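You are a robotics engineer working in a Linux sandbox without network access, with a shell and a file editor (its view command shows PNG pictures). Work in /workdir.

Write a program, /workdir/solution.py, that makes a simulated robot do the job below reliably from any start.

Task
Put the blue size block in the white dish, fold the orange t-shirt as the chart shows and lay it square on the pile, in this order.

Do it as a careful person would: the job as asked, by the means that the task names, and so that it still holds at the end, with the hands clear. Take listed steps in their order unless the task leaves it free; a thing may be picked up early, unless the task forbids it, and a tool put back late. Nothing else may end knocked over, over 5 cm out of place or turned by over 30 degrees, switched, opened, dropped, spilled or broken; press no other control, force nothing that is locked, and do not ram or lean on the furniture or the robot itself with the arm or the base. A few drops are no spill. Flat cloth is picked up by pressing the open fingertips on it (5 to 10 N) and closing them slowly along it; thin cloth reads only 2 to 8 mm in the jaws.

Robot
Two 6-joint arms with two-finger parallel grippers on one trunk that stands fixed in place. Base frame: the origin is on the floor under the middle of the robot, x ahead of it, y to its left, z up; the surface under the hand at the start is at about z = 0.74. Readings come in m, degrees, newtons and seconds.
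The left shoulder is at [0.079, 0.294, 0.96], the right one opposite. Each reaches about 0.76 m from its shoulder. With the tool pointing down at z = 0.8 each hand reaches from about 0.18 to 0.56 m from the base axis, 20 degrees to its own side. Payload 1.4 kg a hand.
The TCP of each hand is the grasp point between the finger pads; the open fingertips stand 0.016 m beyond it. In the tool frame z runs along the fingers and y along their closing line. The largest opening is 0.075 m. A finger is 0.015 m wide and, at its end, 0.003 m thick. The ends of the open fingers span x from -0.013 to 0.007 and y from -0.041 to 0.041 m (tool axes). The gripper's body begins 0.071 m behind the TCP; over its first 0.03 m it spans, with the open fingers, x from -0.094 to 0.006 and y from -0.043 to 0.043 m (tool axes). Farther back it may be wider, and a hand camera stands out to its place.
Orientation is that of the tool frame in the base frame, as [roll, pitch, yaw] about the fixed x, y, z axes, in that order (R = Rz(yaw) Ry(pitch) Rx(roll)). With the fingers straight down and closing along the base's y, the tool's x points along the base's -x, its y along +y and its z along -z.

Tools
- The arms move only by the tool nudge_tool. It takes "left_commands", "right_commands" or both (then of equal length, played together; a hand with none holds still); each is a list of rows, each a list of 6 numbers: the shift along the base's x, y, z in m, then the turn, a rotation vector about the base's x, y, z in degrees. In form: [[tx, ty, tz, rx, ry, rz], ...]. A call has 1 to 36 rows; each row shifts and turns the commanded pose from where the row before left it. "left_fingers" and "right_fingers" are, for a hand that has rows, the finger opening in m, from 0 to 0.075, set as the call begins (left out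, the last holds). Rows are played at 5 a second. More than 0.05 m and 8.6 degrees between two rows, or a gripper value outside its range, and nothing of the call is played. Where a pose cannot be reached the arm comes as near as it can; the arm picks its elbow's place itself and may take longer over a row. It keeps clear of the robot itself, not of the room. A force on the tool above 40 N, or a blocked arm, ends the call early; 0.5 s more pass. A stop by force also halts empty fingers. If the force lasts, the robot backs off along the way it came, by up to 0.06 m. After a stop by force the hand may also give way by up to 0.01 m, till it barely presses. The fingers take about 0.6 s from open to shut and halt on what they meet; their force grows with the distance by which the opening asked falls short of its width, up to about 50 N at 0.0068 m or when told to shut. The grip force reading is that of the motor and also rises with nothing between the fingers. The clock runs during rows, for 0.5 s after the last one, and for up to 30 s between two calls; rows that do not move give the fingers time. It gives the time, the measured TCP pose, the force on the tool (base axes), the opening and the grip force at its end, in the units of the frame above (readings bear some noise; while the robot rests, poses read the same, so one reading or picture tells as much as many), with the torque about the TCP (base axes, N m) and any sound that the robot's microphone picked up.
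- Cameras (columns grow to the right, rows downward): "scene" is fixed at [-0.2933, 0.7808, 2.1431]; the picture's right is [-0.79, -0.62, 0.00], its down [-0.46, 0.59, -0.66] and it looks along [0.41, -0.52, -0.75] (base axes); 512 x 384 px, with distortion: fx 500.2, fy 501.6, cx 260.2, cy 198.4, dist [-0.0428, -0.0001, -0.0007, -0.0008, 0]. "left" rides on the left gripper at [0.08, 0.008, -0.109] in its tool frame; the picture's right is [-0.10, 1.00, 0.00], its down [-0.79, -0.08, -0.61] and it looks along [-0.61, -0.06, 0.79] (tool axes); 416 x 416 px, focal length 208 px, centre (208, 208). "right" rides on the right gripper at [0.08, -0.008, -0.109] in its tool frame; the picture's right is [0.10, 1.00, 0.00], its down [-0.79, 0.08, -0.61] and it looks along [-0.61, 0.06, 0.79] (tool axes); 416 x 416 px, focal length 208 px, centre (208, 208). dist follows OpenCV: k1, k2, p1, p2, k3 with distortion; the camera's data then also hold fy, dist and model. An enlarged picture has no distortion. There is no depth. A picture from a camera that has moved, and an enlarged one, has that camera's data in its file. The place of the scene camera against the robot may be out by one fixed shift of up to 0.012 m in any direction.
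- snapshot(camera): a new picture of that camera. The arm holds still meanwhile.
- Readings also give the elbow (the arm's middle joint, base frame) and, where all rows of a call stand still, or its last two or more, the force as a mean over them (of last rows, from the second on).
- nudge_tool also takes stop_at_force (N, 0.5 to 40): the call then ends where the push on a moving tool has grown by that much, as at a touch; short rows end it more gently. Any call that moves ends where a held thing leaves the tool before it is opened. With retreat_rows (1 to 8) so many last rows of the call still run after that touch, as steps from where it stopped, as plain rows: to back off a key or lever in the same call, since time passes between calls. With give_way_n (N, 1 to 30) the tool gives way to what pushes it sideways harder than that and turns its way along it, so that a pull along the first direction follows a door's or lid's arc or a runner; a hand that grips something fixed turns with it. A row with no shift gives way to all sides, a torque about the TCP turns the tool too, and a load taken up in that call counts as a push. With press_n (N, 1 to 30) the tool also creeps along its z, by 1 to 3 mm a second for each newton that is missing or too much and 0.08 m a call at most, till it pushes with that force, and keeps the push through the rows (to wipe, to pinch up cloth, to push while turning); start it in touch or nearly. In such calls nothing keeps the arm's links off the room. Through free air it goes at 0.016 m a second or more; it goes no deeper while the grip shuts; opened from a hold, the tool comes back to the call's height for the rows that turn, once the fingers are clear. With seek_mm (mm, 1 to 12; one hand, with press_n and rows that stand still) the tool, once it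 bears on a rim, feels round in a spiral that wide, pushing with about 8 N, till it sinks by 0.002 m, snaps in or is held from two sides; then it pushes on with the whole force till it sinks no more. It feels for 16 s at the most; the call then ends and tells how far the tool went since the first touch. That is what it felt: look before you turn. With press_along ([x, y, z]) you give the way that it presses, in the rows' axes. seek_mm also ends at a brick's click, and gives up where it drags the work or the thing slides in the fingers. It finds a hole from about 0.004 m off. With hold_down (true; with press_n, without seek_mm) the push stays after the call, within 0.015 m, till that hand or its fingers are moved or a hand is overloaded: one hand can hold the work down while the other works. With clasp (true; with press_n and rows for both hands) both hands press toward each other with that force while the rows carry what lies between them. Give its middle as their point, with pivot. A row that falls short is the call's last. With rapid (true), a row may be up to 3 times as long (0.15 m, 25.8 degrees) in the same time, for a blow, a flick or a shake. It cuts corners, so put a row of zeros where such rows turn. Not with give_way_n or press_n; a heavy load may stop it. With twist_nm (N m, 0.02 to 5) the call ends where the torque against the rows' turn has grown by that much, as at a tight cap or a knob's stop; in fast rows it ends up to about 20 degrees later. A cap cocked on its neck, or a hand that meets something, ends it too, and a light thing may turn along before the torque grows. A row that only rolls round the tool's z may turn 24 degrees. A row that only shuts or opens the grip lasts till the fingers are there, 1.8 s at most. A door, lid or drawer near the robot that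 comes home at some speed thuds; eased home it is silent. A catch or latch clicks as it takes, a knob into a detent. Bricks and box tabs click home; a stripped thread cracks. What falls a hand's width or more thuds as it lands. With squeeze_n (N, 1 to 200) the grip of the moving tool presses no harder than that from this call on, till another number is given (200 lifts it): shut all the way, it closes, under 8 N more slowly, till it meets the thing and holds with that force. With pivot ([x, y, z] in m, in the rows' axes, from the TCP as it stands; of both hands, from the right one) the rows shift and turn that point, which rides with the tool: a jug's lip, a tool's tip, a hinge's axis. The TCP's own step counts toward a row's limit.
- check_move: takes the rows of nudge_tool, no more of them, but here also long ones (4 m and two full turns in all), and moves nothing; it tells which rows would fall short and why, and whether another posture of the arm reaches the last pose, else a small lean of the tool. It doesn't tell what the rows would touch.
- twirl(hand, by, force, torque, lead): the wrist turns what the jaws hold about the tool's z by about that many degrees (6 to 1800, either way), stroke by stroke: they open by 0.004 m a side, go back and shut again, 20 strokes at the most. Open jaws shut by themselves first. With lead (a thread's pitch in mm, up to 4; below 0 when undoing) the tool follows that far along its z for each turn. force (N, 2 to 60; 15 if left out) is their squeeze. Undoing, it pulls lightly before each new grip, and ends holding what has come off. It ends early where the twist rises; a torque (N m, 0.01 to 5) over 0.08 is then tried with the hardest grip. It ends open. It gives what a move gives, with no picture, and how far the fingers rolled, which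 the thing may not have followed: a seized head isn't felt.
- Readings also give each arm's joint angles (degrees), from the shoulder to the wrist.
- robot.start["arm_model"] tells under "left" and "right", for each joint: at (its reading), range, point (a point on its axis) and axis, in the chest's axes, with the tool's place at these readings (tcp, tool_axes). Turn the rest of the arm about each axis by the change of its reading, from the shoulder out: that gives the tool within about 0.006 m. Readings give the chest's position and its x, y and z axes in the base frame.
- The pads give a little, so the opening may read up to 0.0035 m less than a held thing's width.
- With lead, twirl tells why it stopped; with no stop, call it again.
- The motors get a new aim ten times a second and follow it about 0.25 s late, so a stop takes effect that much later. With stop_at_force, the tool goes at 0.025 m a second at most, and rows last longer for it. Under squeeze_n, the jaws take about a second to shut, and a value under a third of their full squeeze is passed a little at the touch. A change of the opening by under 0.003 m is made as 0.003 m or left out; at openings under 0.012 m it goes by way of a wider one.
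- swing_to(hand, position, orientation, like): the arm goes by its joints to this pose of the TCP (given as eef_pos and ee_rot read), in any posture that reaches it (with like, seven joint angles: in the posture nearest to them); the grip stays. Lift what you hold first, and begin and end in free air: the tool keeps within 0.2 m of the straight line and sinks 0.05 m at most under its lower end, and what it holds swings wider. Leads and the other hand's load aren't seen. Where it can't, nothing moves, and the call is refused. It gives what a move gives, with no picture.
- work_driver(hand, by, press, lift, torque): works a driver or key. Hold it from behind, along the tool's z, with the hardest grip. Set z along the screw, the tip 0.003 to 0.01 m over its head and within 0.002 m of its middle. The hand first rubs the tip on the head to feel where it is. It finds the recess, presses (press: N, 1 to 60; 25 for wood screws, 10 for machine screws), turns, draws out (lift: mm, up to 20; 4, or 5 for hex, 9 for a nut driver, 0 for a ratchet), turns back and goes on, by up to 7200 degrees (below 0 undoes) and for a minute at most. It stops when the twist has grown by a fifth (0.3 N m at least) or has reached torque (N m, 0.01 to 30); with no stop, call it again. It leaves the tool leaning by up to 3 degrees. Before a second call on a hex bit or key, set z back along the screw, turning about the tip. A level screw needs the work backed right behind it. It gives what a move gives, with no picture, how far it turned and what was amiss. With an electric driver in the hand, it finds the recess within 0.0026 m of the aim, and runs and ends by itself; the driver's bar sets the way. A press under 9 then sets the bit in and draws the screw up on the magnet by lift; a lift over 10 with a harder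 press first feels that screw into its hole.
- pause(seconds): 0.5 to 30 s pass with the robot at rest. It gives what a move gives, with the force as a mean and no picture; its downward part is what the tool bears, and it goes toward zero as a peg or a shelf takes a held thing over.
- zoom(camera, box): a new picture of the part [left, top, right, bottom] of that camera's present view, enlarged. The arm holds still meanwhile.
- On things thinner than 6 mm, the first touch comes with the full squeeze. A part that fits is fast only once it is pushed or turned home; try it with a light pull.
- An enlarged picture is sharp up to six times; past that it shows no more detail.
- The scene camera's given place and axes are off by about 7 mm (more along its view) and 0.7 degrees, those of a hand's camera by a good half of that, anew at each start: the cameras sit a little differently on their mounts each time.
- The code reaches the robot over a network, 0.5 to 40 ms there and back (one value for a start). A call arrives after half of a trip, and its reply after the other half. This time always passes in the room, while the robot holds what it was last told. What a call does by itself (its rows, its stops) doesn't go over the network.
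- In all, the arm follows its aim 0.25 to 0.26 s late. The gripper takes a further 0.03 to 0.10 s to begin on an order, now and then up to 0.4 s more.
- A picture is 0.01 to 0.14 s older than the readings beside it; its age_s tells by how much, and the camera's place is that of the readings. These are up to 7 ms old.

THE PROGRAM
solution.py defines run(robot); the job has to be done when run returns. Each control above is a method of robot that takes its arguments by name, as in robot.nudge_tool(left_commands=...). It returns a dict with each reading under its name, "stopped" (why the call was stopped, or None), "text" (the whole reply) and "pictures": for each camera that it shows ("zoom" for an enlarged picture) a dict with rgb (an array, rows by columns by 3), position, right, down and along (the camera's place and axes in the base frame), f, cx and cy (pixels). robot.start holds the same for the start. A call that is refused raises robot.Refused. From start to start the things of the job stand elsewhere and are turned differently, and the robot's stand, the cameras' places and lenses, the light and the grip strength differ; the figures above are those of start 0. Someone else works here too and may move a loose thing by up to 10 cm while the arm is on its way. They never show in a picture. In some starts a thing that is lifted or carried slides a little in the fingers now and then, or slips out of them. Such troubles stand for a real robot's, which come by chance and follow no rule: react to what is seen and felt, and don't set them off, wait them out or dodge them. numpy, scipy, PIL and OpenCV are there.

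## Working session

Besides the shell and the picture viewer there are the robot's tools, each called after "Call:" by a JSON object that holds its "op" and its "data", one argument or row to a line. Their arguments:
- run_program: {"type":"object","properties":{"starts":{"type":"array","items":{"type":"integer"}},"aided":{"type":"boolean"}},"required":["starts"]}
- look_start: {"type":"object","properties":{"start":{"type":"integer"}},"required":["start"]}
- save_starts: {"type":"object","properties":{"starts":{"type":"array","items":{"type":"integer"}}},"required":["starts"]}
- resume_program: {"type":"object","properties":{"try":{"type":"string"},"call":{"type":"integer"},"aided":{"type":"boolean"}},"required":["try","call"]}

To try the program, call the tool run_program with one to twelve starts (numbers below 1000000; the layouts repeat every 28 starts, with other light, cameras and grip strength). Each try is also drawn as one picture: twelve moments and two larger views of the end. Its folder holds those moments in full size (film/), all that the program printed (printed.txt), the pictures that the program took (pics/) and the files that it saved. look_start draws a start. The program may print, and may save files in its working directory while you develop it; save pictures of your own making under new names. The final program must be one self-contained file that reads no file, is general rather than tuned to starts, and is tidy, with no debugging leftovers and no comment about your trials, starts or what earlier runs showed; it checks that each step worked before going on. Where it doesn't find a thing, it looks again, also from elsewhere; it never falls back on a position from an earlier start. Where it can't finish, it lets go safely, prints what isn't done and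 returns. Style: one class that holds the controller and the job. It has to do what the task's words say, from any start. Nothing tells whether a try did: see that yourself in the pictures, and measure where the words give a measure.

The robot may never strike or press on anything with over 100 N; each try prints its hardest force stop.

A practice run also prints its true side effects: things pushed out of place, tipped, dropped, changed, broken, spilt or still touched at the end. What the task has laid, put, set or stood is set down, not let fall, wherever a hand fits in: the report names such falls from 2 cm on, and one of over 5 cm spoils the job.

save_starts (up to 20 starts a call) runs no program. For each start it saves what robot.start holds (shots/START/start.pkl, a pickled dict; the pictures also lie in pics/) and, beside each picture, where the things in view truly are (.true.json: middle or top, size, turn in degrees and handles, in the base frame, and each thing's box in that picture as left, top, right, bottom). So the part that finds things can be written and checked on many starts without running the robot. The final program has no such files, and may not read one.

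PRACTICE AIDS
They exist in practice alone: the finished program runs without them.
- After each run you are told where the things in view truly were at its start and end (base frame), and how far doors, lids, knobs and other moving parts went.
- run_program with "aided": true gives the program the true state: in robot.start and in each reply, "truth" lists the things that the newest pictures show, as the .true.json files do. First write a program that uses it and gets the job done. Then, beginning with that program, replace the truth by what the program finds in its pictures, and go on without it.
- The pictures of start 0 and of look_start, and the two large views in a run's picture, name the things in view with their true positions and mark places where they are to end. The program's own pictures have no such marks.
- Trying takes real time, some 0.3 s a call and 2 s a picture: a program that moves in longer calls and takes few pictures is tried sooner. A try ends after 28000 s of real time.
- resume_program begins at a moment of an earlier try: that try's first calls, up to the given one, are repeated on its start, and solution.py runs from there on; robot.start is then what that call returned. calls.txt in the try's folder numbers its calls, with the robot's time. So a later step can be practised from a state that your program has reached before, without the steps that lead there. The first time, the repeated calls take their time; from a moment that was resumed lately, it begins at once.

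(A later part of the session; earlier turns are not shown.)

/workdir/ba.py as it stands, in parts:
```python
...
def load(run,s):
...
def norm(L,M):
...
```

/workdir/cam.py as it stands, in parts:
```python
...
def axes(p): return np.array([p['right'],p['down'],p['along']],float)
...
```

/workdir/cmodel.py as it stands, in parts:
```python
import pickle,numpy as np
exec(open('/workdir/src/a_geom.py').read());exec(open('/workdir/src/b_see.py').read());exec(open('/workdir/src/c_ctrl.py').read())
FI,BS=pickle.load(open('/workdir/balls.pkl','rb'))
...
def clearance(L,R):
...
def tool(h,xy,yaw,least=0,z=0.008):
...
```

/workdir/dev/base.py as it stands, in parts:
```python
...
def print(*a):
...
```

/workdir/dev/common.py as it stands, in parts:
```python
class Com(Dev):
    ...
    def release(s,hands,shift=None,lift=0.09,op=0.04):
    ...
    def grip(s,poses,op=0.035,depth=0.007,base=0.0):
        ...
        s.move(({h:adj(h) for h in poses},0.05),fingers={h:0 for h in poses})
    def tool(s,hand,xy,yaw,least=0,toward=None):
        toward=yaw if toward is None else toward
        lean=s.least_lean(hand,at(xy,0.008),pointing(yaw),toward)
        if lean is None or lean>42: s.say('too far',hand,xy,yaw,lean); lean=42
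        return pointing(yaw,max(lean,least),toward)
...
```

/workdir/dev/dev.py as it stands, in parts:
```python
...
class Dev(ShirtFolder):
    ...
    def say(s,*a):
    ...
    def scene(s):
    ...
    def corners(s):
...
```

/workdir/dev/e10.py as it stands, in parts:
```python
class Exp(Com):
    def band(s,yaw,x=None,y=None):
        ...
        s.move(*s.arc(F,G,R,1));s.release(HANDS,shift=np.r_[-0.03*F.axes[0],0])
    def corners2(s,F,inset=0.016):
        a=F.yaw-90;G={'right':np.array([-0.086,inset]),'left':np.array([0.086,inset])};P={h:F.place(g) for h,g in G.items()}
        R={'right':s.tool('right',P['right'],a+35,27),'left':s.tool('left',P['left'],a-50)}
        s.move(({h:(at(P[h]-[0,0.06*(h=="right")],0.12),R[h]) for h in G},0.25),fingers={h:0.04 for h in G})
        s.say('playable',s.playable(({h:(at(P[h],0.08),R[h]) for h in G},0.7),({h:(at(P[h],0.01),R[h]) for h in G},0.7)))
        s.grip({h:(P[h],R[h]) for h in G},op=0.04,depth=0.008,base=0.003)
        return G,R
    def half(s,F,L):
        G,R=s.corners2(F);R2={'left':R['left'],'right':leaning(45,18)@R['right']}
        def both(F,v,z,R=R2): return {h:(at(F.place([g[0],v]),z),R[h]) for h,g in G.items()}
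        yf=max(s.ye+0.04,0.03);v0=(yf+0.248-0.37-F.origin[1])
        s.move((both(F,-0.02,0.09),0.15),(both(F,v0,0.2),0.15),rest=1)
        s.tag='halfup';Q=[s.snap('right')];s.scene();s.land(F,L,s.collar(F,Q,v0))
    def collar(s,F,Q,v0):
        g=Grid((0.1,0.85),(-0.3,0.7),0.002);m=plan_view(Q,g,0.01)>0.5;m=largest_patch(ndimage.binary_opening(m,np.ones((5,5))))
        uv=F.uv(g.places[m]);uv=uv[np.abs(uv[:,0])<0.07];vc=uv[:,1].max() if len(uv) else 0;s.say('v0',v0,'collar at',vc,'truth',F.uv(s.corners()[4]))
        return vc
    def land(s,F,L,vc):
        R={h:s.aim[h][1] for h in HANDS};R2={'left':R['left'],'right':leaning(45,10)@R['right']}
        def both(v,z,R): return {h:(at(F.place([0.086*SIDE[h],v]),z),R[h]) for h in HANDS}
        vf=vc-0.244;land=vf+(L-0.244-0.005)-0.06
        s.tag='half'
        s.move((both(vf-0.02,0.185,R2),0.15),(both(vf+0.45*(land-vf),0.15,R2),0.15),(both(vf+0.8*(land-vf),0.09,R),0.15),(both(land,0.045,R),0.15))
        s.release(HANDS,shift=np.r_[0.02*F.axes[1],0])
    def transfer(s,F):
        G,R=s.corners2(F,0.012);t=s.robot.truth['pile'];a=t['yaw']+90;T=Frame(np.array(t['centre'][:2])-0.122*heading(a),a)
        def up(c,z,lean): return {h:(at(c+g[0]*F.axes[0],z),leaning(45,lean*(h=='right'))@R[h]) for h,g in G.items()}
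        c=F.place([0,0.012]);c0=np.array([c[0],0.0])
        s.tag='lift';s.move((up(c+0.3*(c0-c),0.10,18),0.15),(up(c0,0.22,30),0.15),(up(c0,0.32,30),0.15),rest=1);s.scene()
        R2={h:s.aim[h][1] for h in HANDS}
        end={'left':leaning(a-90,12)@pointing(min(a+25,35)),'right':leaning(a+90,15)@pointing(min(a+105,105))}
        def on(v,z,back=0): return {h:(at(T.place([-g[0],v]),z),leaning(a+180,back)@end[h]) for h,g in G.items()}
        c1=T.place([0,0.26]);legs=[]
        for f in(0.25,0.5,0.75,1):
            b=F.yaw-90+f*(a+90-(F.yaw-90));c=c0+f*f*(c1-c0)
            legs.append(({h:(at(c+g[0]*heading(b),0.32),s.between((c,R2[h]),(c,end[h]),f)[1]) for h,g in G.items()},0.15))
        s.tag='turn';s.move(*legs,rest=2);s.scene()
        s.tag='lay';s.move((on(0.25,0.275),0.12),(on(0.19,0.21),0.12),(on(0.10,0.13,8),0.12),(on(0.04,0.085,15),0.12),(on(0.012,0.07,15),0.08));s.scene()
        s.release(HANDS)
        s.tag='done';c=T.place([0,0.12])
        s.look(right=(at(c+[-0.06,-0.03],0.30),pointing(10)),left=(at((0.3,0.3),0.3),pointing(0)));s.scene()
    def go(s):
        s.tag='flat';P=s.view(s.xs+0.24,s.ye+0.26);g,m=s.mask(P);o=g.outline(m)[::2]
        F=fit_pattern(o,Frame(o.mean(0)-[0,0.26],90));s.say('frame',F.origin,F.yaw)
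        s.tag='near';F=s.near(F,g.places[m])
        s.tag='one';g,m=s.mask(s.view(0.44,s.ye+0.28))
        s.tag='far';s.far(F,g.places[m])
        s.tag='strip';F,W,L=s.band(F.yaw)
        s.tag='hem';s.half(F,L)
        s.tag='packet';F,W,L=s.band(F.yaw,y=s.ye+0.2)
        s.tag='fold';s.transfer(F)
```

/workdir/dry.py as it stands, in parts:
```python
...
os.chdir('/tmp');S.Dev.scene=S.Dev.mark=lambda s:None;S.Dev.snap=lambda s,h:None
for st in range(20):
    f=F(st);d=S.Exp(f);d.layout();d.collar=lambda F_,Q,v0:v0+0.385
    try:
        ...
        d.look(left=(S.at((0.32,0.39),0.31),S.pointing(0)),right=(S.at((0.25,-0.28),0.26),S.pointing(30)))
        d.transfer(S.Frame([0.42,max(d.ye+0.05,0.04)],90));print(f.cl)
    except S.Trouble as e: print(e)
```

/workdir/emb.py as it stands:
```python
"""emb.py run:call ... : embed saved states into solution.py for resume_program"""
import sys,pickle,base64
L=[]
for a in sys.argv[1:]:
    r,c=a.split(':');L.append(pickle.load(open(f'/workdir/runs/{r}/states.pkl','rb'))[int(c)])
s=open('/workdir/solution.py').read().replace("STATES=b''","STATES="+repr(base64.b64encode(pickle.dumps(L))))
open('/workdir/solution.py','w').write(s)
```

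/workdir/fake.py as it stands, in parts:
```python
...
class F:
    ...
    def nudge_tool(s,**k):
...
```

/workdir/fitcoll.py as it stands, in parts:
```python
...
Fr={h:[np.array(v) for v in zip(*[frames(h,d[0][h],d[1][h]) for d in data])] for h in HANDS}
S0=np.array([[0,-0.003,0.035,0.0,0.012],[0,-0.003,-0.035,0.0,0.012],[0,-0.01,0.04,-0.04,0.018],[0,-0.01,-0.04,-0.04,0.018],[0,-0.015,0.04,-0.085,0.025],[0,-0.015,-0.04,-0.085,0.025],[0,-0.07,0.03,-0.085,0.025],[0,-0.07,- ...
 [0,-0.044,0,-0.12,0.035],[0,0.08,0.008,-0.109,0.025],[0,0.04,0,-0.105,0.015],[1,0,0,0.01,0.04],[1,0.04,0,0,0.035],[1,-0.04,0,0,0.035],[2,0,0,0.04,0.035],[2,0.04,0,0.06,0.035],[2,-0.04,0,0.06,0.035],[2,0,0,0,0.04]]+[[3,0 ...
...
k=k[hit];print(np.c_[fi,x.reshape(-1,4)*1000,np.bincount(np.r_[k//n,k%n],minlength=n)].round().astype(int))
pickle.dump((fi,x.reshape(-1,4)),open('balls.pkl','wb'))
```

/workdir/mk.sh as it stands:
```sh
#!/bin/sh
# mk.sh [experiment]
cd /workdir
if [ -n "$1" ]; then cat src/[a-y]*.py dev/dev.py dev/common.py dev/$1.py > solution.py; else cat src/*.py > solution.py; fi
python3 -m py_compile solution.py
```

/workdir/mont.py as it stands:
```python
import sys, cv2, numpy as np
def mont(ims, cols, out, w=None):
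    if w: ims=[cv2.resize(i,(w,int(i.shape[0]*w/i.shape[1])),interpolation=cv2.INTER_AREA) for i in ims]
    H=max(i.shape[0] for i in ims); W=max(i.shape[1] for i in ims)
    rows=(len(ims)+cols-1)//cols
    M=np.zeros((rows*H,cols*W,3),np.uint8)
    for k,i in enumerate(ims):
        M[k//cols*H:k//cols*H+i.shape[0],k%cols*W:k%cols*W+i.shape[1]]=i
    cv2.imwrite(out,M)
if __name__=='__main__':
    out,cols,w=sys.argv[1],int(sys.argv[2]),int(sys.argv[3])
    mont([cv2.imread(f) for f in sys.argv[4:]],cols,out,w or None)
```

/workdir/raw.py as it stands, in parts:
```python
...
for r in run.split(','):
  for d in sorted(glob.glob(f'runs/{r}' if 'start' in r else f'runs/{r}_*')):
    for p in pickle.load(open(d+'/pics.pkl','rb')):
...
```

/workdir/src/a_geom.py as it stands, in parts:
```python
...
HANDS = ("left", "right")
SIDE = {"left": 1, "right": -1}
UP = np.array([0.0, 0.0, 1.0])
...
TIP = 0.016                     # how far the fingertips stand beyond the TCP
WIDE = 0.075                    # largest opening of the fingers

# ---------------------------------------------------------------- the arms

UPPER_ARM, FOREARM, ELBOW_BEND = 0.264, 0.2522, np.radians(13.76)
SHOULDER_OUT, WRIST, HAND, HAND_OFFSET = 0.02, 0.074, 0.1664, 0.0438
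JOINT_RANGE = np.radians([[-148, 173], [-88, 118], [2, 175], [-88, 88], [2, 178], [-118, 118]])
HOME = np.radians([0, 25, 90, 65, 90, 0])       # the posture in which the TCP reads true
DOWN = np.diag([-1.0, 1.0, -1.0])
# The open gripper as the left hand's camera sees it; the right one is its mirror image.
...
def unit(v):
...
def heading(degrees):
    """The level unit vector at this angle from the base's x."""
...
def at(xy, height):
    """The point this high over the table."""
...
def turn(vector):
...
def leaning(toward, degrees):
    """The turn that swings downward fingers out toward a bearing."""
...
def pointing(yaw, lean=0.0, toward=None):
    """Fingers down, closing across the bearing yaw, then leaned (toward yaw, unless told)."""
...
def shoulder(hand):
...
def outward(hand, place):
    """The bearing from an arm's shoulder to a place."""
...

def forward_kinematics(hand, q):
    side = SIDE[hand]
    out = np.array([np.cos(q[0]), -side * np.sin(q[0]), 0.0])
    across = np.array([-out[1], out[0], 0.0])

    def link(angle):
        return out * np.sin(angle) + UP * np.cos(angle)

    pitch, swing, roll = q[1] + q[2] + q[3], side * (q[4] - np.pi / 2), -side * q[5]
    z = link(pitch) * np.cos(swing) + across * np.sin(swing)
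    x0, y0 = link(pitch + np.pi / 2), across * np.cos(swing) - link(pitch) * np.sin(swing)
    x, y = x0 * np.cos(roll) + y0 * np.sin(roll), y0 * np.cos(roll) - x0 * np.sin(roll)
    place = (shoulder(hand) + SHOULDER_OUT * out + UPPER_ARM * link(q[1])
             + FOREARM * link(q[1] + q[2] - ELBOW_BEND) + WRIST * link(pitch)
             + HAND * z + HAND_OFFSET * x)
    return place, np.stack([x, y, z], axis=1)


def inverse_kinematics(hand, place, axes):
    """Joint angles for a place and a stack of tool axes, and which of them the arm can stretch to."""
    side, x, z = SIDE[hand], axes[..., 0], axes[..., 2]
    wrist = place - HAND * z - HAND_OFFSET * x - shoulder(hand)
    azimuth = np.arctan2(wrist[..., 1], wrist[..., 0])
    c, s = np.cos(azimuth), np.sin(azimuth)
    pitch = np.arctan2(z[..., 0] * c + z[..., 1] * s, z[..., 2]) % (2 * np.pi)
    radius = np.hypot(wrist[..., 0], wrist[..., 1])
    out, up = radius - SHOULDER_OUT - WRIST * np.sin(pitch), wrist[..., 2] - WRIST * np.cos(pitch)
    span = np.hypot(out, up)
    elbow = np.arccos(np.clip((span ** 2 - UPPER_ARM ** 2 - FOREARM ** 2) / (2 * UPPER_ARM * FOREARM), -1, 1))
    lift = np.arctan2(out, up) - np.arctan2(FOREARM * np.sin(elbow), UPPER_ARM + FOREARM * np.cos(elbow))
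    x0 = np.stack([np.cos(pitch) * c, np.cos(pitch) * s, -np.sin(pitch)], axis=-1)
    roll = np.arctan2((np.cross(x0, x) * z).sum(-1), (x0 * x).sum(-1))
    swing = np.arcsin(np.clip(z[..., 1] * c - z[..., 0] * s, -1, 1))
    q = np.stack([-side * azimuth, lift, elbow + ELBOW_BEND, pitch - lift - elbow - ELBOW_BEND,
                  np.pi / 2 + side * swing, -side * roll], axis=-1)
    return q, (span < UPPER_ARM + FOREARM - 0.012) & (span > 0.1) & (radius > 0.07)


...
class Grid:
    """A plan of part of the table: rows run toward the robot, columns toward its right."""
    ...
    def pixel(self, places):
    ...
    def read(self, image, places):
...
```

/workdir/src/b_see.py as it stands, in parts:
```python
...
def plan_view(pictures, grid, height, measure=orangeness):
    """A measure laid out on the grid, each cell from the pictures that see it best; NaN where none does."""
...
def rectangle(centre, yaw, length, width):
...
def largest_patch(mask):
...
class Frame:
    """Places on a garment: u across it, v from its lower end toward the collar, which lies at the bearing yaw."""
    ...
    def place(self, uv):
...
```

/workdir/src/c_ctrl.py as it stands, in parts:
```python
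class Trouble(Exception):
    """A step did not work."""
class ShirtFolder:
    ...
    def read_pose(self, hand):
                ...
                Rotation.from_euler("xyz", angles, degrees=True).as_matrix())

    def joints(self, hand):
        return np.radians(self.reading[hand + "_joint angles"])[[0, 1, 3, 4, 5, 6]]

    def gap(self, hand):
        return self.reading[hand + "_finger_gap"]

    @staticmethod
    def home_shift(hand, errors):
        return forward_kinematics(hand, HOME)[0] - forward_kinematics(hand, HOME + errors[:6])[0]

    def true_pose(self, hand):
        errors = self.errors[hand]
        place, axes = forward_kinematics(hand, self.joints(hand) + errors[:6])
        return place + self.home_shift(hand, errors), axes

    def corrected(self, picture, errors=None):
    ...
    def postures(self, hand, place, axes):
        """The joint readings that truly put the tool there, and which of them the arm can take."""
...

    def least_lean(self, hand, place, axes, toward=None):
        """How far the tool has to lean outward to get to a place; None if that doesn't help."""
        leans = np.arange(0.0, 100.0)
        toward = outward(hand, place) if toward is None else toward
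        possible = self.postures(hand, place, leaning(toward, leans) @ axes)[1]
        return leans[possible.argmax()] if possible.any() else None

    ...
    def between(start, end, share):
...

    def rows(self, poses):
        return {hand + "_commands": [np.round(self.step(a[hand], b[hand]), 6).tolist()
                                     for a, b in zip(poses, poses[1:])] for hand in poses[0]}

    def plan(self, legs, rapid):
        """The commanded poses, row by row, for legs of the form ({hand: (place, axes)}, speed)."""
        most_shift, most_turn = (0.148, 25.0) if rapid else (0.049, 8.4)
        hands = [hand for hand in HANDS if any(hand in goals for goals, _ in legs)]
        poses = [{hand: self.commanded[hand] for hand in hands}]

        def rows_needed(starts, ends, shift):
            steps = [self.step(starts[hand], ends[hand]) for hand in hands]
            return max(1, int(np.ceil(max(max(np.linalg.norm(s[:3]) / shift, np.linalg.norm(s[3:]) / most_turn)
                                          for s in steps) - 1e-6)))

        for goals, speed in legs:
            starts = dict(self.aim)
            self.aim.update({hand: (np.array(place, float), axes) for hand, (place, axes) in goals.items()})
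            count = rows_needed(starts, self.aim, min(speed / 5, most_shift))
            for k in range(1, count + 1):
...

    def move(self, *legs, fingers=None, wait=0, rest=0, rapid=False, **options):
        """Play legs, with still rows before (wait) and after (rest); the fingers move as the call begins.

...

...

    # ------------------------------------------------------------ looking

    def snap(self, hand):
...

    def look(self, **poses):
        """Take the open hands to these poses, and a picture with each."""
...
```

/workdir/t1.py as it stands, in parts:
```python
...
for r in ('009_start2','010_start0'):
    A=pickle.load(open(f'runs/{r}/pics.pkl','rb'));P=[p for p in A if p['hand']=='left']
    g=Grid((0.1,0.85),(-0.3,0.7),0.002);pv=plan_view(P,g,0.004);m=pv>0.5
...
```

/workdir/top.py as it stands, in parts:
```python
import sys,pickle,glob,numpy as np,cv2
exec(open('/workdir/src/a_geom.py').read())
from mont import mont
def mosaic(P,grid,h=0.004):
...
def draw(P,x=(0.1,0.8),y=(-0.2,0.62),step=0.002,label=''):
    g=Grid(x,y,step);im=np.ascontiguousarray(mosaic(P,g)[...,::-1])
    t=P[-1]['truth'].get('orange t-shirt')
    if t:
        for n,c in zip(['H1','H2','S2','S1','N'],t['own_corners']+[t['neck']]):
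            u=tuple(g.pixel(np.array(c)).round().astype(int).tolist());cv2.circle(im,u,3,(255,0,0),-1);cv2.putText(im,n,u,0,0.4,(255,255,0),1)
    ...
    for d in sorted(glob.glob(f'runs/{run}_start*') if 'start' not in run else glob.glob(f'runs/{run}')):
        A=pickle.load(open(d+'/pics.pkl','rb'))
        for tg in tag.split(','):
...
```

View /workdir/v/b.png

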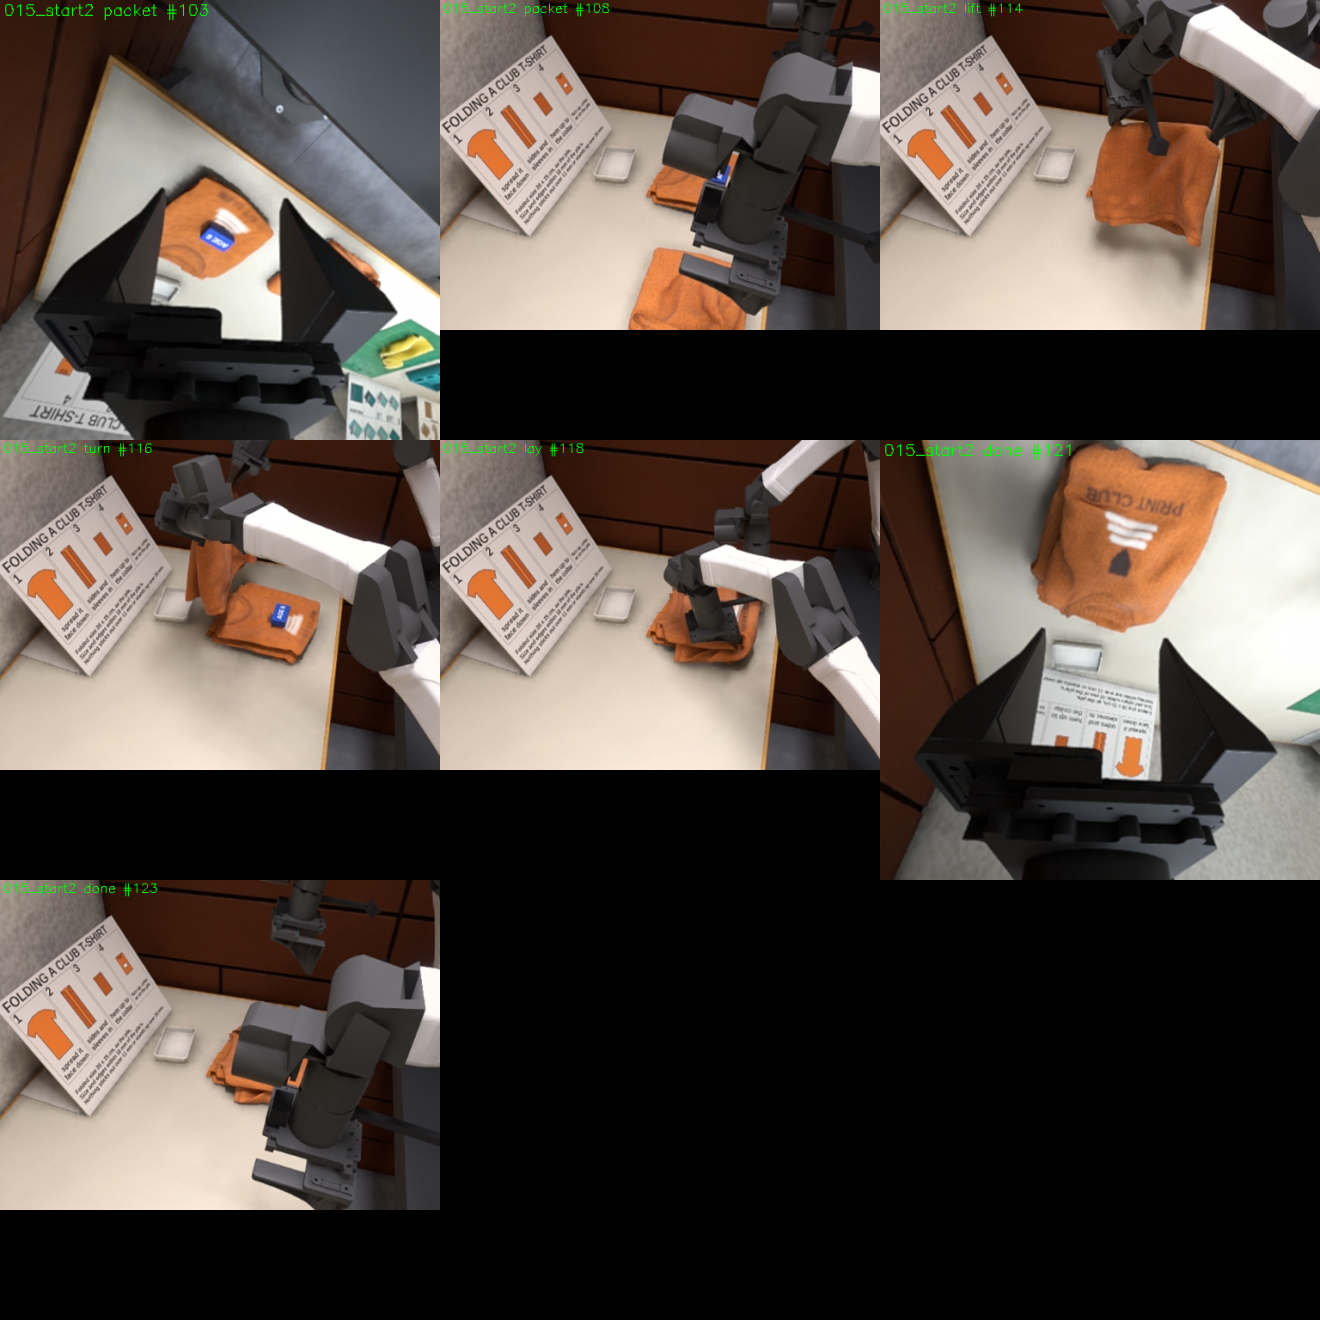

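```bash
cd /workdir
cat > zoomtop.py <<'E'
"""zoomtop.py out cols step x0,x1,y0,y1 run:tag[:height] ..."""
from top import *
out,cols,step=sys.argv[1],int(sys.argv[2]),float(sys.argv[3]);box=list(map(float,sys.argv[4].split(',')));ims=[]
exec(open('/workdir/src/b_see.py').read())
for a in sys.argv[5:]:
    r,tags,*h=a.split(':');h=float(h[0]) if h else 0.006
    for d in sorted(glob.glob(f'runs/{r}' if 'start' in r else f'runs/{r}_*')):
      A=pickle.load(open(d+'/pics.pkl','rb'))
      for tag in tags.split(','):
        P=[p for p in A if p['tag']==tag]
        if not P: continue
        T=P[-1]['truth'];t=T['orange t-shirt'];c=np.array(T['pile']['centre'] if h>0.03 else t['centre'])
        g=Grid((c[0]+box[0],c[0]+box[1]),(c[1]+box[2],c[1]+box[3]),step);im=np.ascontiguousarray(mosaic(P,g,h)[...,::-1])
        if h>0.03: cv2.polylines(im,[g.pixel(rectangle(c,T['pile']['yaw'],0.215,0.244)).round().astype(np.int32)],True,(0,255,0),1)
        for n,q in zip(['H1','H2','S2','S1','N'],t['own_corners']+[t['neck']]):
            u=tuple(g.pixel(np.array(q)).round().astype(int).tolist());cv2.circle(im,u,2,(255,0,0),-1);cv2.putText(im,n,u,0,0.35,(255,255,0),1)
        cv2.putText(im,f"{d[5:]} {tag} top{t.get('top_z')}",(3,12),0,0.42,(0,160,0),1);ims.append(im)
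mont(ims,cols,out)
E
python3 zoomtop.py v/a.png 3 0.001 -0.2,0.2,-0.2,0.2 013_start2:packet:0.012 015_start2:packet:0.012 015_start2:done:0.055
```

```text
(no output)
```

View /workdir/v/a.png

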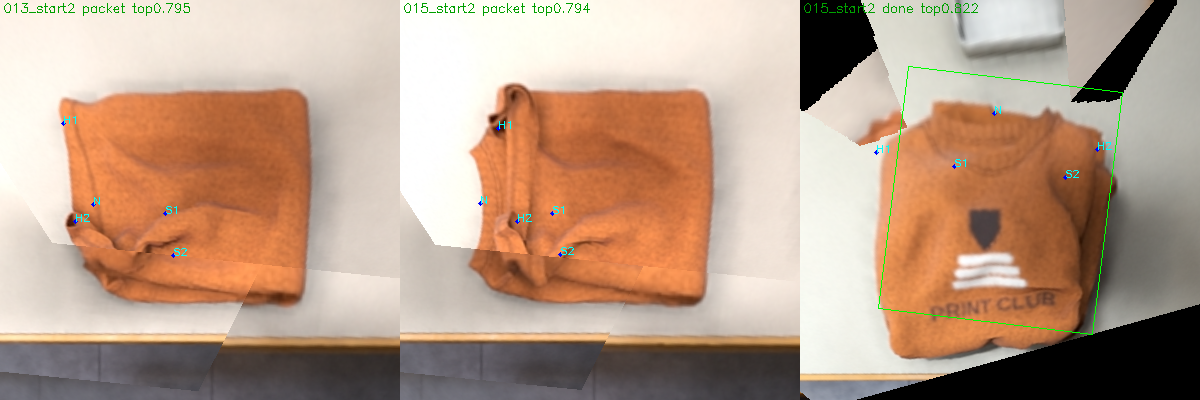

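```bash
cd /workdir; python3 - <<'E'
s=open('dev/e10.py').read()
a=s.index("    def corners2(");b=s.index("    def go(")
s=s[:a]+'''    def half(s,F,L):
        a=F.yaw-90;P={h:F.place([0.085*SIDE[h],0.004]) for h in HANDS}
        R={'right':s.tool('right',P['right'],a,27),'left':s.tool('left',P['left'],a)}
        s.move(({h:(at(P[h]-[0,0.06*(h=="right")],0.12),R[h]) for h in HANDS},0.25),fingers={h:0.038 for h in HANDS})
        s.grip({h:(P[h],R[h]) for h in HANDS},op=0.038,depth=0.008,base=0.003)
        def both(v,z,lean): return {h:(at(F.place([0.085*SIDE[h],v]),z),leaning(90,lean*(h=='right'))@R[h]) for h in HANDS}
        yf=max(s.ye+0.03,0.01);v0=(yf+0.244-0.39-F.origin[1])
        s.move((both(-0.02,0.09,15),0.15),(both(v0,0.19,35),0.15),rest=1)
        s.tag='halfup';Q=[s.snap('right')];s.scene();vc=s.collar(F,Q,v0);vc=F.uv(s.corners()[4])[1]+0.011
        vf=vc-0.244;land=vf+(L-0.244-0.005)-0.04
        s.tag='half'
        s.move((both(vf-0.02,0.19,45),0.15),(both(vf+0.45*(land-vf),0.16,45),0.15),(both(vf+0.8*(land-vf),0.09,40),0.15),(both(land,0.04,35),0.15))
        s.release(HANDS,shift=np.r_[0.045*F.axes[1],0],op=0.02)
    def collar(s,F,Q,v0):
        g=Grid((0.1,0.85),(-0.3,0.7),0.002);m=plan_view(Q,g,0.01)>0.5;m=largest_patch(ndimage.binary_opening(m,np.ones((5,5))))
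        uv=F.uv(g.places[m]);uv=uv[np.abs(uv[:,0])<0.07];vc=uv[:,1].max() if len(uv) else 0;s.say('v0',v0,'collar at',vc,'truth',F.uv(s.corners()[4]))
        return vc
    def transfer(s,F,L=0.244):
        b0=F.yaw-90;w=0.094;vg=L-0.032;P={h:F.place([w*SIDE[h],vg]) for h in HANDS}
        R={'right':s.tool('right',P['right'],b0+45,35),'left':s.tool('left',P['left'],b0-45)}
        s.move(({h:(at(P[h]-[0,0.04*(h=="right")],0.12),R[h]) for h in HANDS},0.25),fingers={h:0.046 for h in HANDS})
        s.grip({h:(P[h],R[h]) for h in HANDS},op=0.046,depth=0.008,base=0.0)
        t=s.robot.truth['pile'];a=t['yaw']+90;T=Frame(np.array(t['centre'][:2])-0.122*heading(a),a)
        def up(c,z,lean): return {h:(at(c+w*SIDE[h]*F.axes[0],z),leaning(45,lean*(h=='right'))@R[h]) for h in HANDS}
        c=F.place([0,vg]);c0=F.place([0,0.0])
        s.tag='lift';s.move((up(c+0.15*(c0-c),0.09,12),0.15),(up(c+0.5*(c0-c),0.19,20),0.15),(up(c0,0.25,22),0.15),(up(c0,0.31,22),0.15),rest=1);s.scene()
        R2={h:s.aim[h][1] for h in HANDS}
        end={'left':leaning(a-90,12)@pointing(min(a+40,40)),'right':leaning(a+90,15)@pointing(min(a+115,105))}
        def on(v,z,fw=0): return {h:(at(T.place([-w*SIDE[h],v]),z),leaning(a,fw)@end[h]) for h in HANDS}
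        c1=T.place([0,-0.02]);legs=[]
        for f in(0.25,0.5,0.75,1):
            b=b0+f*(a+90-b0);c=c0+f*(c1-c0)
            legs.append(({h:(at(c+w*SIDE[h]*heading(b),0.31),s.between((c,R2[h]),(c,end[h]),f)[1]) for h in HANDS},0.15))
        s.tag='turn';s.move(*legs,rest=2);s.scene()
        s.tag='lay';s.move((on(-0.01,0.265),0.12),(on(0.05,0.215,5),0.12),(on(0.12,0.15,20),0.12),(on(0.17,0.10,35),0.12),(on(0.19,0.075,40),0.08));s.scene()
        s.release(HANDS,shift=np.r_[0.04*T.axes[1],0],op=0.025)
        s.tag='done';c=T.place([0,0.12])
        s.look(right=(at(c+[-0.03,-0.03],0.30),pointing(10)),left=(at((0.3,0.3),0.3),pointing(0)));s.scene()
'''+s[b:]
open('dev/e10.py','w').write(s)
open('dev/e11.py','w').write(s[:s.index("    def go(")]+'''    def go(s):
        F=Frame([0.423,-0.01],91.97);s.tag='hem';s.half(F,0.48)
        s.tag='packet';F,W,L=s.band(F.yaw,y=s.ye+0.2)
        s.tag='open';s.transfer(F,L)
''')
E
./mk.sh e11; sed -i 's/d.collar=lambda F_,Q,v0:v0+0.385/d.collar=lambda F_,Q,v0:setattr(d,"corners",lambda:np.array([F_.place([0,v0+0.38])]*5))/; s/max(d.ye+0.05,0.04)/max(d.ye+0.035,0.015)/; s/range(20)/(0,1,2,3,4,9,11,13,18)/' dry.py;  python3 dry.py 2>&1 | tail -20| tr -d ' ' | sed 's/),(/ /g; s/[()]//g' | cut -c1-220; grep -n 'strip' runs/013_start2/log.txt | cut -c1-30
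```

```text
00.07[15,50 -8,20 17,20 -2,20 26,20 17,17]|[23,43 -6,46 9,38 76,38 14,42 57,103 79,45 100,54 108,124]
1-0.01[5,50 -3,20 30,20 4,20 13,20 13,20]|[57,58 -5,57 -7,49 46,49 13,43 89,98 89,29 100,40 117,109]
2-0.05[11,50 2,20 29,20 13,20 15,20 15,20]|[58,58 -4,57 -6,49 45,49 17,43 96,167 105,153 105,160 112,201]
30.03[8,50 -2,20 24,20 -1,20 17,20 17,20]|[54,57 -4,50 -3,46 56,46 16,42 83,120 94,66 102,78 116,137]
4-0.12[11,50 2,20 29,20 13,20 15,20 15,20]|therightarmcannotreach[0.4-0.40.96]
9-0.13[11,50 2,20 29,20 13,20 15,20 15,20]|therightarmcannotreach[0.4-0.360.96]
11-0.04[9,50 1,20 29,20 13,20 15,20 15,20]|[58,58 -4,57 -6,49 45,49 17,43 75,125 77,59 83,72 97,124]
13-0.05[11,50 2,20 29,20 13,20 15,20 15,20]|[58,58 -4,57 -6,49 45,49 17,43 94,95 92,29 101,38 118,112]
180.07[15,50 -7,20 18,20 -1,20 26,20 19,17]|[24,41 -4,45 12,36 78,36 14,42 54,155 105,149 106,152 101,201]
22:#84 t127.0 rt216 strip | l 
23:#87 t128.7 rt218 strip | l 
24:#89 t130.3 rt220 strip | l 
25:    strip truth [[0.485, 0.
```

```bash
cd /workdir; python3 - <<'E'
s=open('fitcoll.py').read()
a=s.index("S0=np.array");b=s.index("fi=S0")
s=s[:a]+'''S0=np.array([[0,0,42,0,6],[0,0,-42,0,6],[0,-15,43,-90,6],[0,-15,-43,-90,6],[0,-90,48,-76,6],[0,-90,-48,-76,6],[0,-43,0,-130,30],[0,89,6,-127,10],
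[1,0,0,7,38],[1,-67,-9,8,27],[2,-60,-3,58,34],[2,0,-7,19,45],[3,-4,-7,-21,49],[3,4,0,-67,30],[3,-10,0,-116,30],[3,-3,0,-166,32],[3,-9,0,-217,38]])*[1,.001,.001,.001,.001]
'''+s[b:].replace("/0.008","/0.004").replace("balls.pkl","/tmp/balls2.pkl")
open('/tmp/fc2.py','w').write(s)
E
python3 /tmp/fc2.py
```

```text
2942 1259
init [-0.013 -0.006 -0.002  0.     0.002  0.007  0.01 ]
fit [-0.01  -0.007 -0.005 -0.002  0.     0.002  0.006  0.01   0.023] [-0.047 -0.002  0.002  0.014]
[[   0    0   42    0    6    0]
 [   0    0  -42    0    3    4]
 [   0  -15   43  -88    5    1]
 [   0  -16  -43  -90    1    6]
 [   0  -91   53  -62    5   32]
 [   0  -89  -56  -68    7   62]
 [   0  -42    0 -141   20    3]
 [   0   89    6 -128    9   61]
 [   1    0    1    6   38  231]
 [   1  -69   -9    9   26  978]
 [   2  -61   -1   58   35  575]
 [   2    0   -6   20   45  359]
 [   3   -6   -7  -19   49  155]
 [   3    4   -2  -66   29   33]
 [   3  -15   -5 -115   28   10]
 [   3   -3    2 -166   30    7]
 [   3   -8   -2 -217   41    1]]
```

```bash
cd /workdir; python3 - <<'E'
s=open('src/a_geom.py').read()
a=s.index("def forward_kinematics");b=s.index("def inverse_kinematics")
s=s[:a]+'''def links(hand, q):
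    """The origins and axes of tool, outer wrist, inner wrist and forearm, for one posture or a stack."""
    side = SIDE[hand]
    q = np.moveaxis(np.asarray(q)[..., None], -2, 0)
    out = np.cos(q[0]) * [1, 0, 0] - side * np.sin(q[0]) * [0, 1, 0]
    across = np.cross(UP, out)

    def link(angle):
        return out * np.sin(angle) + UP * np.cos(angle)

    forearm, pitch = q[1] + q[2] - ELBOW_BEND, q[1] + q[2] + q[3]
    swing, roll = side * (q[4] - np.pi / 2), -side * q[5]
    z = link(pitch) * np.cos(swing) + across * np.sin(swing)
    x0, y0 = link(pitch + np.pi / 2), across * np.cos(swing) - link(pitch) * np.sin(swing)
    x, y = x0 * np.cos(roll) + y0 * np.sin(roll), y0 * np.cos(roll) - x0 * np.sin(roll)
    inner = shoulder(hand) + SHOULDER_OUT * out + UPPER_ARM * link(q[1]) + FOREARM * link(forearm)
    outer = inner + WRIST * link(pitch)
    axes = [(x, y, z), (x0, y0, z), (x0, across, link(pitch)), (link(forearm + np.pi / 2), across, link(forearm))]
    return (np.stack([outer + HAND * z + HAND_OFFSET * x, outer, inner, inner], axis=-2),
            np.stack([np.stack(three, axis=-1) for three in axes], axis=-3))


def forward_kinematics(hand, q):
    origins, axes = links(hand, q)
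    return origins[0], axes[0]


def ball_centres(hand, q):
    origins, axes = links(hand, q)
    link = BALLS[:, 0].astype(int)
    offsets = BALLS[:, 1:4] * [1, SIDE[hand], 1] / 1000
    return origins[..., link, :] + np.einsum("...kij,kj->...ki", axes[..., link, :, :], offsets)


def room_between(left, right):
    """How far the arms are apart, for one posture of the left and a stack of the right."""
    apart = np.linalg.norm(ball_centres("right", right)[..., None, :] - ball_centres("left", left), axis=-1)
    return (apart - (BALLS[:, 4, None] + BALLS[:, 4]) / 1000).min(axis=(-1, -2))


'''+s[b:]
s=s.replace('''DOWN = np.diag''','''# The left arm's bulk as balls: the link (in the order of links()), the centre on it and the radius in mm.
BALLS = np.array([(0, 0, 42, 0, 6), (0, 0, -42, 0, 6), (0, -15, 43, -88, 5), (0, -15, -43, -88, 5),
                  (0, -90, 54, -65, 6), (0, -90, -54, -65, 6), (0, -42, 0, -140, 22), (0, 89, 6, -128, 9),
                  (1, 0, 0, 6, 38), (1, -69, -9, 9, 26), (2, -61, 0, 58, 35), (2, 0, -6, 20, 45),
                  (3, -6, -7, -19, 49), (3, 4, 0, -66, 30), (3, -15, -5, -115, 30), (3, -3, 0, -166, 30),
                  (3, -8, 0, -217, 40)], float)
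DOWN = np.diag''')
open('src/a_geom.py','w').write(s)
s=open('src/c_ctrl.py').read()
a=s.index("    def least_lean");b=s.index("    @staticmethod\n    def between")
s=s[:a]+'''    def least_lean(self, hand, place, axes, toward, left=None):
        """How far the tool has to lean toward a bearing to get to a place; None if that doesn't help.

        Given the commanded pose of the left hand, the right one also leans out of that arm's way."""
        leans = np.arange(0.0, 100.0)
        q, possible = self.postures(hand, place, leaning(toward, leans) @ axes)
        if not possible.any():
            return None
        if left is not None:
            room = np.minimum(room_between(inverse_kinematics("left", *left)[0], q[possible]), ELBOW_ROOM)
            return leans[possible][room.argmax()]
        return leans[possible.argmax()]

    def command_for(self, hand, place, axes, left=None):
        """The pose to command for a true pose, leaned outward and drawn in as far as the reach demands."""
        centre = shoulder(hand) + 0.35 * np.r_[heading(outward(hand, place)), 0]
        for _ in range(60):
            lean = self.least_lean(hand, place, axes, outward(hand, place), left)
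            if lean is not None:
                leaned = leaning(outward(hand, place), lean) @ axes
                return forward_kinematics(hand, self.postures(hand, place, leaned)[0])
            place = place + 0.005 * unit(centre - place)
        raise Trouble(f"the {hand} arm cannot reach {np.round(place, 2)}")

    def commands_for(self, aims):
        left = self.command_for("left", *aims["left"])
        return {"left": left, "right": self.command_for("right", *aims["right"], left)}

'''+s[b:]
a=s.index("    def plan(");b=s.index("    def move(")
s=s[:a]+'''    def plan(self, legs):
        """The commanded poses, row by row, for legs of the form ({hand: (place, axes)}, speed)."""
        poses = [dict(self.commanded)]

        def rows_needed(starts, ends, shift):
            steps = np.array([self.step(starts[hand], ends[hand]) for hand in HANDS]).reshape(2, 2, 3)
            return max(1, int(np.ceil((np.linalg.norm(steps, axis=2) / [shift, ROW_TURN]).max() - 1e-6)))

        def part_way(starts, ends, share):
            return {hand: self.between(starts[hand], ends[hand], share) for hand in HANDS}

        for goals, speed in legs:
            starts = dict(self.aim)
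            self.aim.update({hand: (np.array(place, float), axes) for hand, (place, axes) in goals.items()})
            count = rows_needed(starts, self.aim, min(speed / 5, ROW_SHIFT))
            for k in range(1, count + 1):
                last, pose = poses[-1], self.commands_for(part_way(starts, self.aim, k / count))
                parts = rows_needed(last, pose, ROW_SHIFT)
                poses += [part_way(last, pose, j / parts) for j in range(1, parts + 1)]
        return poses

    def move(self, *legs, fingers=None, wait=0, rest=0, **options):
        """Play legs, with still rows before (wait) and after (rest); the fingers move as the call begins.

        Returns why the move was stopped, or None."""
        fingers = fingers or {}
        poses = self.plan(legs or [({}, 0.1)])
        poses = poses[:1] * wait + poses + poses[-1:] * rest
        self.opening.update(fingers)
        for first in range(0, len(poses) - 1, 36):
            part = poses[first:first + 37]
            call = {hand + "_commands": [np.round(self.step(a[hand], b[hand]), 6).tolist()
                                         for a, b in zip(part, part[1:])] for hand in HANDS}
            if first == 0:
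                call.update({hand + "_fingers": float(width) for hand, width in fingers.items()})
            self.reading = self.robot.nudge_tool(**call, **options)
            self.commanded = dict(part[-1])
            if self.reading["stopped"] or "out of reach" in self.reading["text"]:
                self.commanded = {hand: self.read_pose(hand) for hand in HANDS}
                self.aim = {hand: self.true_pose(hand) for hand in HANDS}
                return self.reading["stopped"] or "out of reach"
        return None

'''+s[s.index("    # ------------------------------------------------------------ looking"):]
a=s.index("    def rows(self");b=s.index("    def plan(")
s=s[:a]+s[b:]
open('src/c_ctrl.py','w').write(s)
s=open('src/a_geom.py').read()
s=s.replace("WIDE = 0.075                    # largest opening of the fingers\n","WIDE = 0.075                    # largest opening of the fingers\nROW_SHIFT, ROW_TURN = 0.049, 8.4\nELBOW_ROOM = 0.015              # kept between the two arms\n")
open('src/a_geom.py','w').write(s)
s=open('dev/common.py').read()
s=s.replace('''    def tool(s,hand,xy,yaw,least=0,toward=None):
        toward=yaw if toward is None else toward
        lean=s.least_lean(hand,at(xy,0.008),pointing(yaw),toward)''','''    def tool(s,hand,xy,yaw,least=0,toward=None,left=None):
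        toward=yaw if toward is None else toward
        lean=s.least_lean(hand,at(xy,0.008),pointing(yaw),toward,left and s.command_for('left',*left))''')
open('dev/common.py','w').write(s)
for f in('dev/e10.py','dev/e11.py'):
    s=open(f).read().replace("min(a+115,105)","min(a+115,95)").replace("s.tool('right',P['right'],b0+45,35)","s.tool('right',P['right'],b0+45,38)")
    open(f,'w').write(s)
E
./mk.sh e11;  time python3 dry.py 2>&1 | tail -20| tr -d ' ' | sed 's/),(/ /g; s/[()]//g' | cut -c1-220
```

```text
00.07[15,50 10,13 17,20 13,14 26,20 17,17]|[23,43 3,44 9,38 76,38 14,42 57,103 79,45 95,54 107,124]
1-0.01[23,32 10,8 30,20 12,9 23,17 23,17]|[39,46 9,49 7,46 50,47 22,42 93,98 96,29 97,40 107,110]
2-0.05[24,33 13,7 29,20 15,9 24,17 25,17]|[41,45 8,51 7,46 49,47 26,42 100,162 96,154 96,167 119,201]
30.03[19,38 10,12 24,20 7,11 20,19 21,19]|[54,57 8,46 4,46 56,46 16,42 83,120 101,66 101,78 106,137]
4-0.12[24,33 13,7 29,20 15,9 24,17 25,17]|therightarmcannotreach[0.39-0.430.96]
9-0.13[24,33 13,7 29,20 15,9 24,17 25,17]|[41,45 8,51 7,46 49,47 26,42 98,158 91,126 91,143 119,189]
11-0.04[24,31 12,7 29,20 15,9 24,17 25,17]|[41,45 8,51 7,46 49,47 26,42 65,125 67,59 76,72 93,125]
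13-0.05[24,33 13,7 29,20 15,9 24,17 25,17]|[41,45 8,51 7,46 49,47 26,42 98,95 96,29 98,38 118,112]
180.07[15,50 10,13 18,20 12,15 26,20 19,17]|[24,41 2,44 12,36 78,36 14,42 54,154 104,150 105,155 102,201]
real	0m11.804s
user	0m11.365s
sys	0m0.387s
```

```bash
cd /workdir; python3 - <<'E'
s=open('src/c_ctrl.py').read()
s=s.replace('''        for _ in range(60):
            lean = self.least_lean(''','''        for _ in range(60):
            for _ in range(2):
                roll = self.postures(hand, place, axes)[0][5]
                axes = axes @ turn(SIDE[hand] * (roll - np.clip(roll, -MOST_ROLL, MOST_ROLL)) * UP)
            lean = self.least_lean(''').replace("leaned outward and drawn in as far as the reach demands","rolled back, leaned outward and drawn in as the reach demands")
open('src/c_ctrl.py','w').write(s)
s=open('src/a_geom.py').read()
s=s.replace("HOME = np","MOST_ROLL = np.radians(111)\nHOME = np")
open('src/a_geom.py','w').write(s)
E
cat > /tmp/d.py <<'E'
exec(open('/workdir/cmodel.py').read())
for xc,y in((0.42,0.22),(0.42,0.32),(0.39,0.32)):
    print('xc',xc,'y',y,' right yaw ->',list(range(30,106,15)))
    for yl in(-90,-60,-45,-30,0,45,90):
        row=[]
        for yr in range(30,106,15):
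            o=[]
            for z in(0.008,0.06):
                L,ll=tool('left',(xc+0.094,y),yl,0,z);R,lr=tool('right',(xc-0.094,y),yr,38,z)
                o.append(f'{clearance(L,R)*1000:3.0f}' if R and L else '  -')
            row.append('/'.join(o)+f'({lr or 0:2.0f})')
        print(f' L{yl:4d}',*row)
E
python3 /tmp/d.py
```

```text
xc 0.42 y 0.22  right yaw -> [30, 45, 60, 75, 90, 105]
 L -90  74/ 41(38)  69/ 40(38)  63/ 39(38)  57/ 35(38)  52/ 31(38)  46/ 32(38)
 L -60  57/ 23(38)  55/ 23(38)  54/ 25(38)  52/ 24(38)  47/ 26(38)  43/ 21(38)
 L -45  50/ 16(38)  49/ 16(38)  49/ 20(38)  47/ 19(38)  46/ 21(38)  40/ 20(38)
 L -30  46/ 13(38)  45/ 13(38)  46/ 17(38)  44/ 17(38)  44/ 18(38)  40/ 20(38)
 L   0  48/ 15(38)  45/ 18(38)  38/ 22(38)  37/ 22(38)  42/ 22(38)  47/ 25(38)
 L  45  69/ 37(38)  71/ 42(38)  71/ 45(38)  70/ 46(38)  71/ 48(38)  60/ 49(38)
 L  90  91/ 62(38)  91/ 64(38)  91/ 67(38)  84/ 71(38)  82/ 69(38)  69/ 63(38)
xc 0.42 y 0.32  right yaw -> [30, 45, 60, 75, 90, 105]
 L -90   -/  -(60)   -/  -(52)   -/  -(49)   -/  -(50)   -/  -(53)   -/  -(62)
 L -60   -/  -(60)   -/  -(52)   -/  -(49)   -/  -(50)   -/  -(53)   -/  -(62)
 L -45   -/  -(60)   -/  -(52)   -/  -(49)   -/  -(50)   -/  -(53)   -/  -(62)
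 L -30   -/  -(60)   -/  -(52)   -/  -(49)   -/  -(50)   -/  -(53)   -/  -(62)
 L   0   -/  -(60)   -/  -(52)   -/  -(49)   -/  -(50)   -/  -(53)   -/  -(62)
 L  45   -/  -(60)   -/  -(52)   -/  -(49)   -/  -(50)   -/  -(53)   -/  -(62)
 L  90   -/  -(60)   -/  -(52)   -/  -(49)   -/  -(50)   -/  -(53)   -/  -(62)
xc 0.39 y 0.32  right yaw -> [30, 45, 60, 75, 90, 105]
 L -90   -/  -(58)   -/  -(50)   -/  -(46)   -/  -(46)   -/  -(49)   -/  -(55)
 L -60   -/  -(58)   -/  -(50)   -/  -(46)   -/  -(46)   -/  -(49)   -/  -(55)
 L -45   -/  -(58)   -/  -(50)   -/  -(46)   -/  -(46)   -/  -(49)   -/  -(55)
 L -30   -/  -(58)   -/  -(50)   -/  -(46)   -/  -(46)   -/  -(49)   -/  -(55)
 L   0   -/  -(58)   -/  -(50)   -/  -(46)   -/  -(46)   -/  -(49)   -/  -(55)
 L  45   -/  -(58)   -/  -(50)   -/  -(46)   -/  -(46)   -/  -(49)   -/  -(55)
 L  90   -/  -(58)   -/  -(50)   -/  -(46)   -/  -(46)   -/  -(49)   -/  -(55)
```

```bash
cd /workdir; sed -i "s/s.tool('left',P\['left'\],b0-45)/s.tool('left',P['left'],b0-70)/; s/min(a+40,40)/min(a+20,40)/; s/yf=max(s.ye+0.03,0.01)/yf=np.clip(s.ye+0.025,-0.01,0.065)/" dev/e10.py dev/e11.py; ./mk.sh e11; sed -i 's/max(d.ye+0.035,0.015)/np.clip(d.ye+0.025,-0.01,0.065)/' dry.py; python3 dry.py 2>&1 | tail -20| tr -d ' ' | sed 's/),(/ /g; s/[()]//g' | cut -c1-220; python3 emb.py 013_start2:91
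```

```text
00.07[15,50 10,13 17,20 13,14 26,20 11,20]|[39,57 11,47 11,46 69,46 17,42 65,107 70,36 101,49 107,116]
1-0.01[23,32 10,8 30,20 12,9 23,17 23,17]|[39,46 11,51 15,46 61,47 22,42 89,99 94,27 95,38 106,108]
2-0.05[24,33 13,7 29,20 15,9 17,17 25,17]|[43,46 11,52 12,47 57,47 29,42 92,162 91,154 91,167 113,201]
30.03[19,38 10,12 24,20 7,11 20,19 21,19]|[55,57 12,48 12,46 66,47 14,42 78,122 98,62 98,76 103,134]
4-0.12[24,33 13,7 29,20 15,9 17,17 25,17]|[43,46 11,52 12,47 57,47 29,42 77,101 78,36 100,48 117,115]
9-0.13[24,33 13,7 29,20 15,9 17,17 25,17]|[43,46 11,52 12,47 57,47 29,42 91,158 97,118 97,136 122,181]
11-0.04[24,31 12,7 29,20 15,9 17,17 25,17]|[43,46 11,52 12,47 57,47 29,42 65,125 67,59 76,72 93,125]
13-0.05[24,33 13,7 29,20 15,9 17,17 25,17]|[43,46 11,52 12,47 57,47 29,42 93,98 91,22 104,33 114,106]
180.07[15,50 10,13 18,20 12,15 26,20 11,20]|[39,57 11,47 11,46 69,46 17,42 70,159 90,150 90,155 95,201]
```

Call:
{"op": "resume_program", "data": {
  "try": "013_start2",
  "call": 91,
  "aided": true
}}

```text
start 2: the program ran to its end; ended at 180 s after 31 calls; force stops 0; side effects: none; picture: runs/016_start2/film.png
truly, at the start (base frame, m): blue size block middle [0.42, -0.168, 0.791], turned -93.0 degrees; white dish top [0.694, -0.183, 0.744], turned -83.0 degrees; orange t-shirt middle [0.589, 0.2, 0.762], its own corners (two of the hem, then the upper outer ends) [[0.545, 0.216, 0.746], [0.565, 0.216, 0.741], [0.603, 0.121, 0.741], [0.555, 0.345, 0.743]], the middle of its top edge [0.678, 0.215, 0.742], 21% lying open; folded orange t-shirt middle [0.454, -0.176, 0.771], turned -97.0 degrees; folded orange t-shirt middle [0.463, -0.18, 0.75], turned -100.0 degrees; white dish middle [0.694, -0.183, 0.751], turned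 -83.0 degrees
truly, at the end (base frame, m): blue size block middle [0.42, -0.168, 0.791], turned -93.0 degrees; white dish top [0.694, -0.183, 0.744], turned -83.0 degrees; orange t-shirt middle [0.437, 0.006, 0.766], its own corners (two of the hem, then the upper outer ends) [[0.406, 0.062, 0.771], [0.335, -0.043, 0.742], [0.367, 0.102, 0.775], [0.443, -0.123, 0.79]], the middle of its top edge [0.495, -0.097, 0.791], 26% lying open; folded orange t-shirt middle [0.454, -0.176, 0.771], turned -97.0 degrees; folded orange t-shirt middle [0.463, -0.18, 0.75], turned -100.0 degrees; white dish middle [0.694, -0.183, 0.751], turned -83.0 degrees
```

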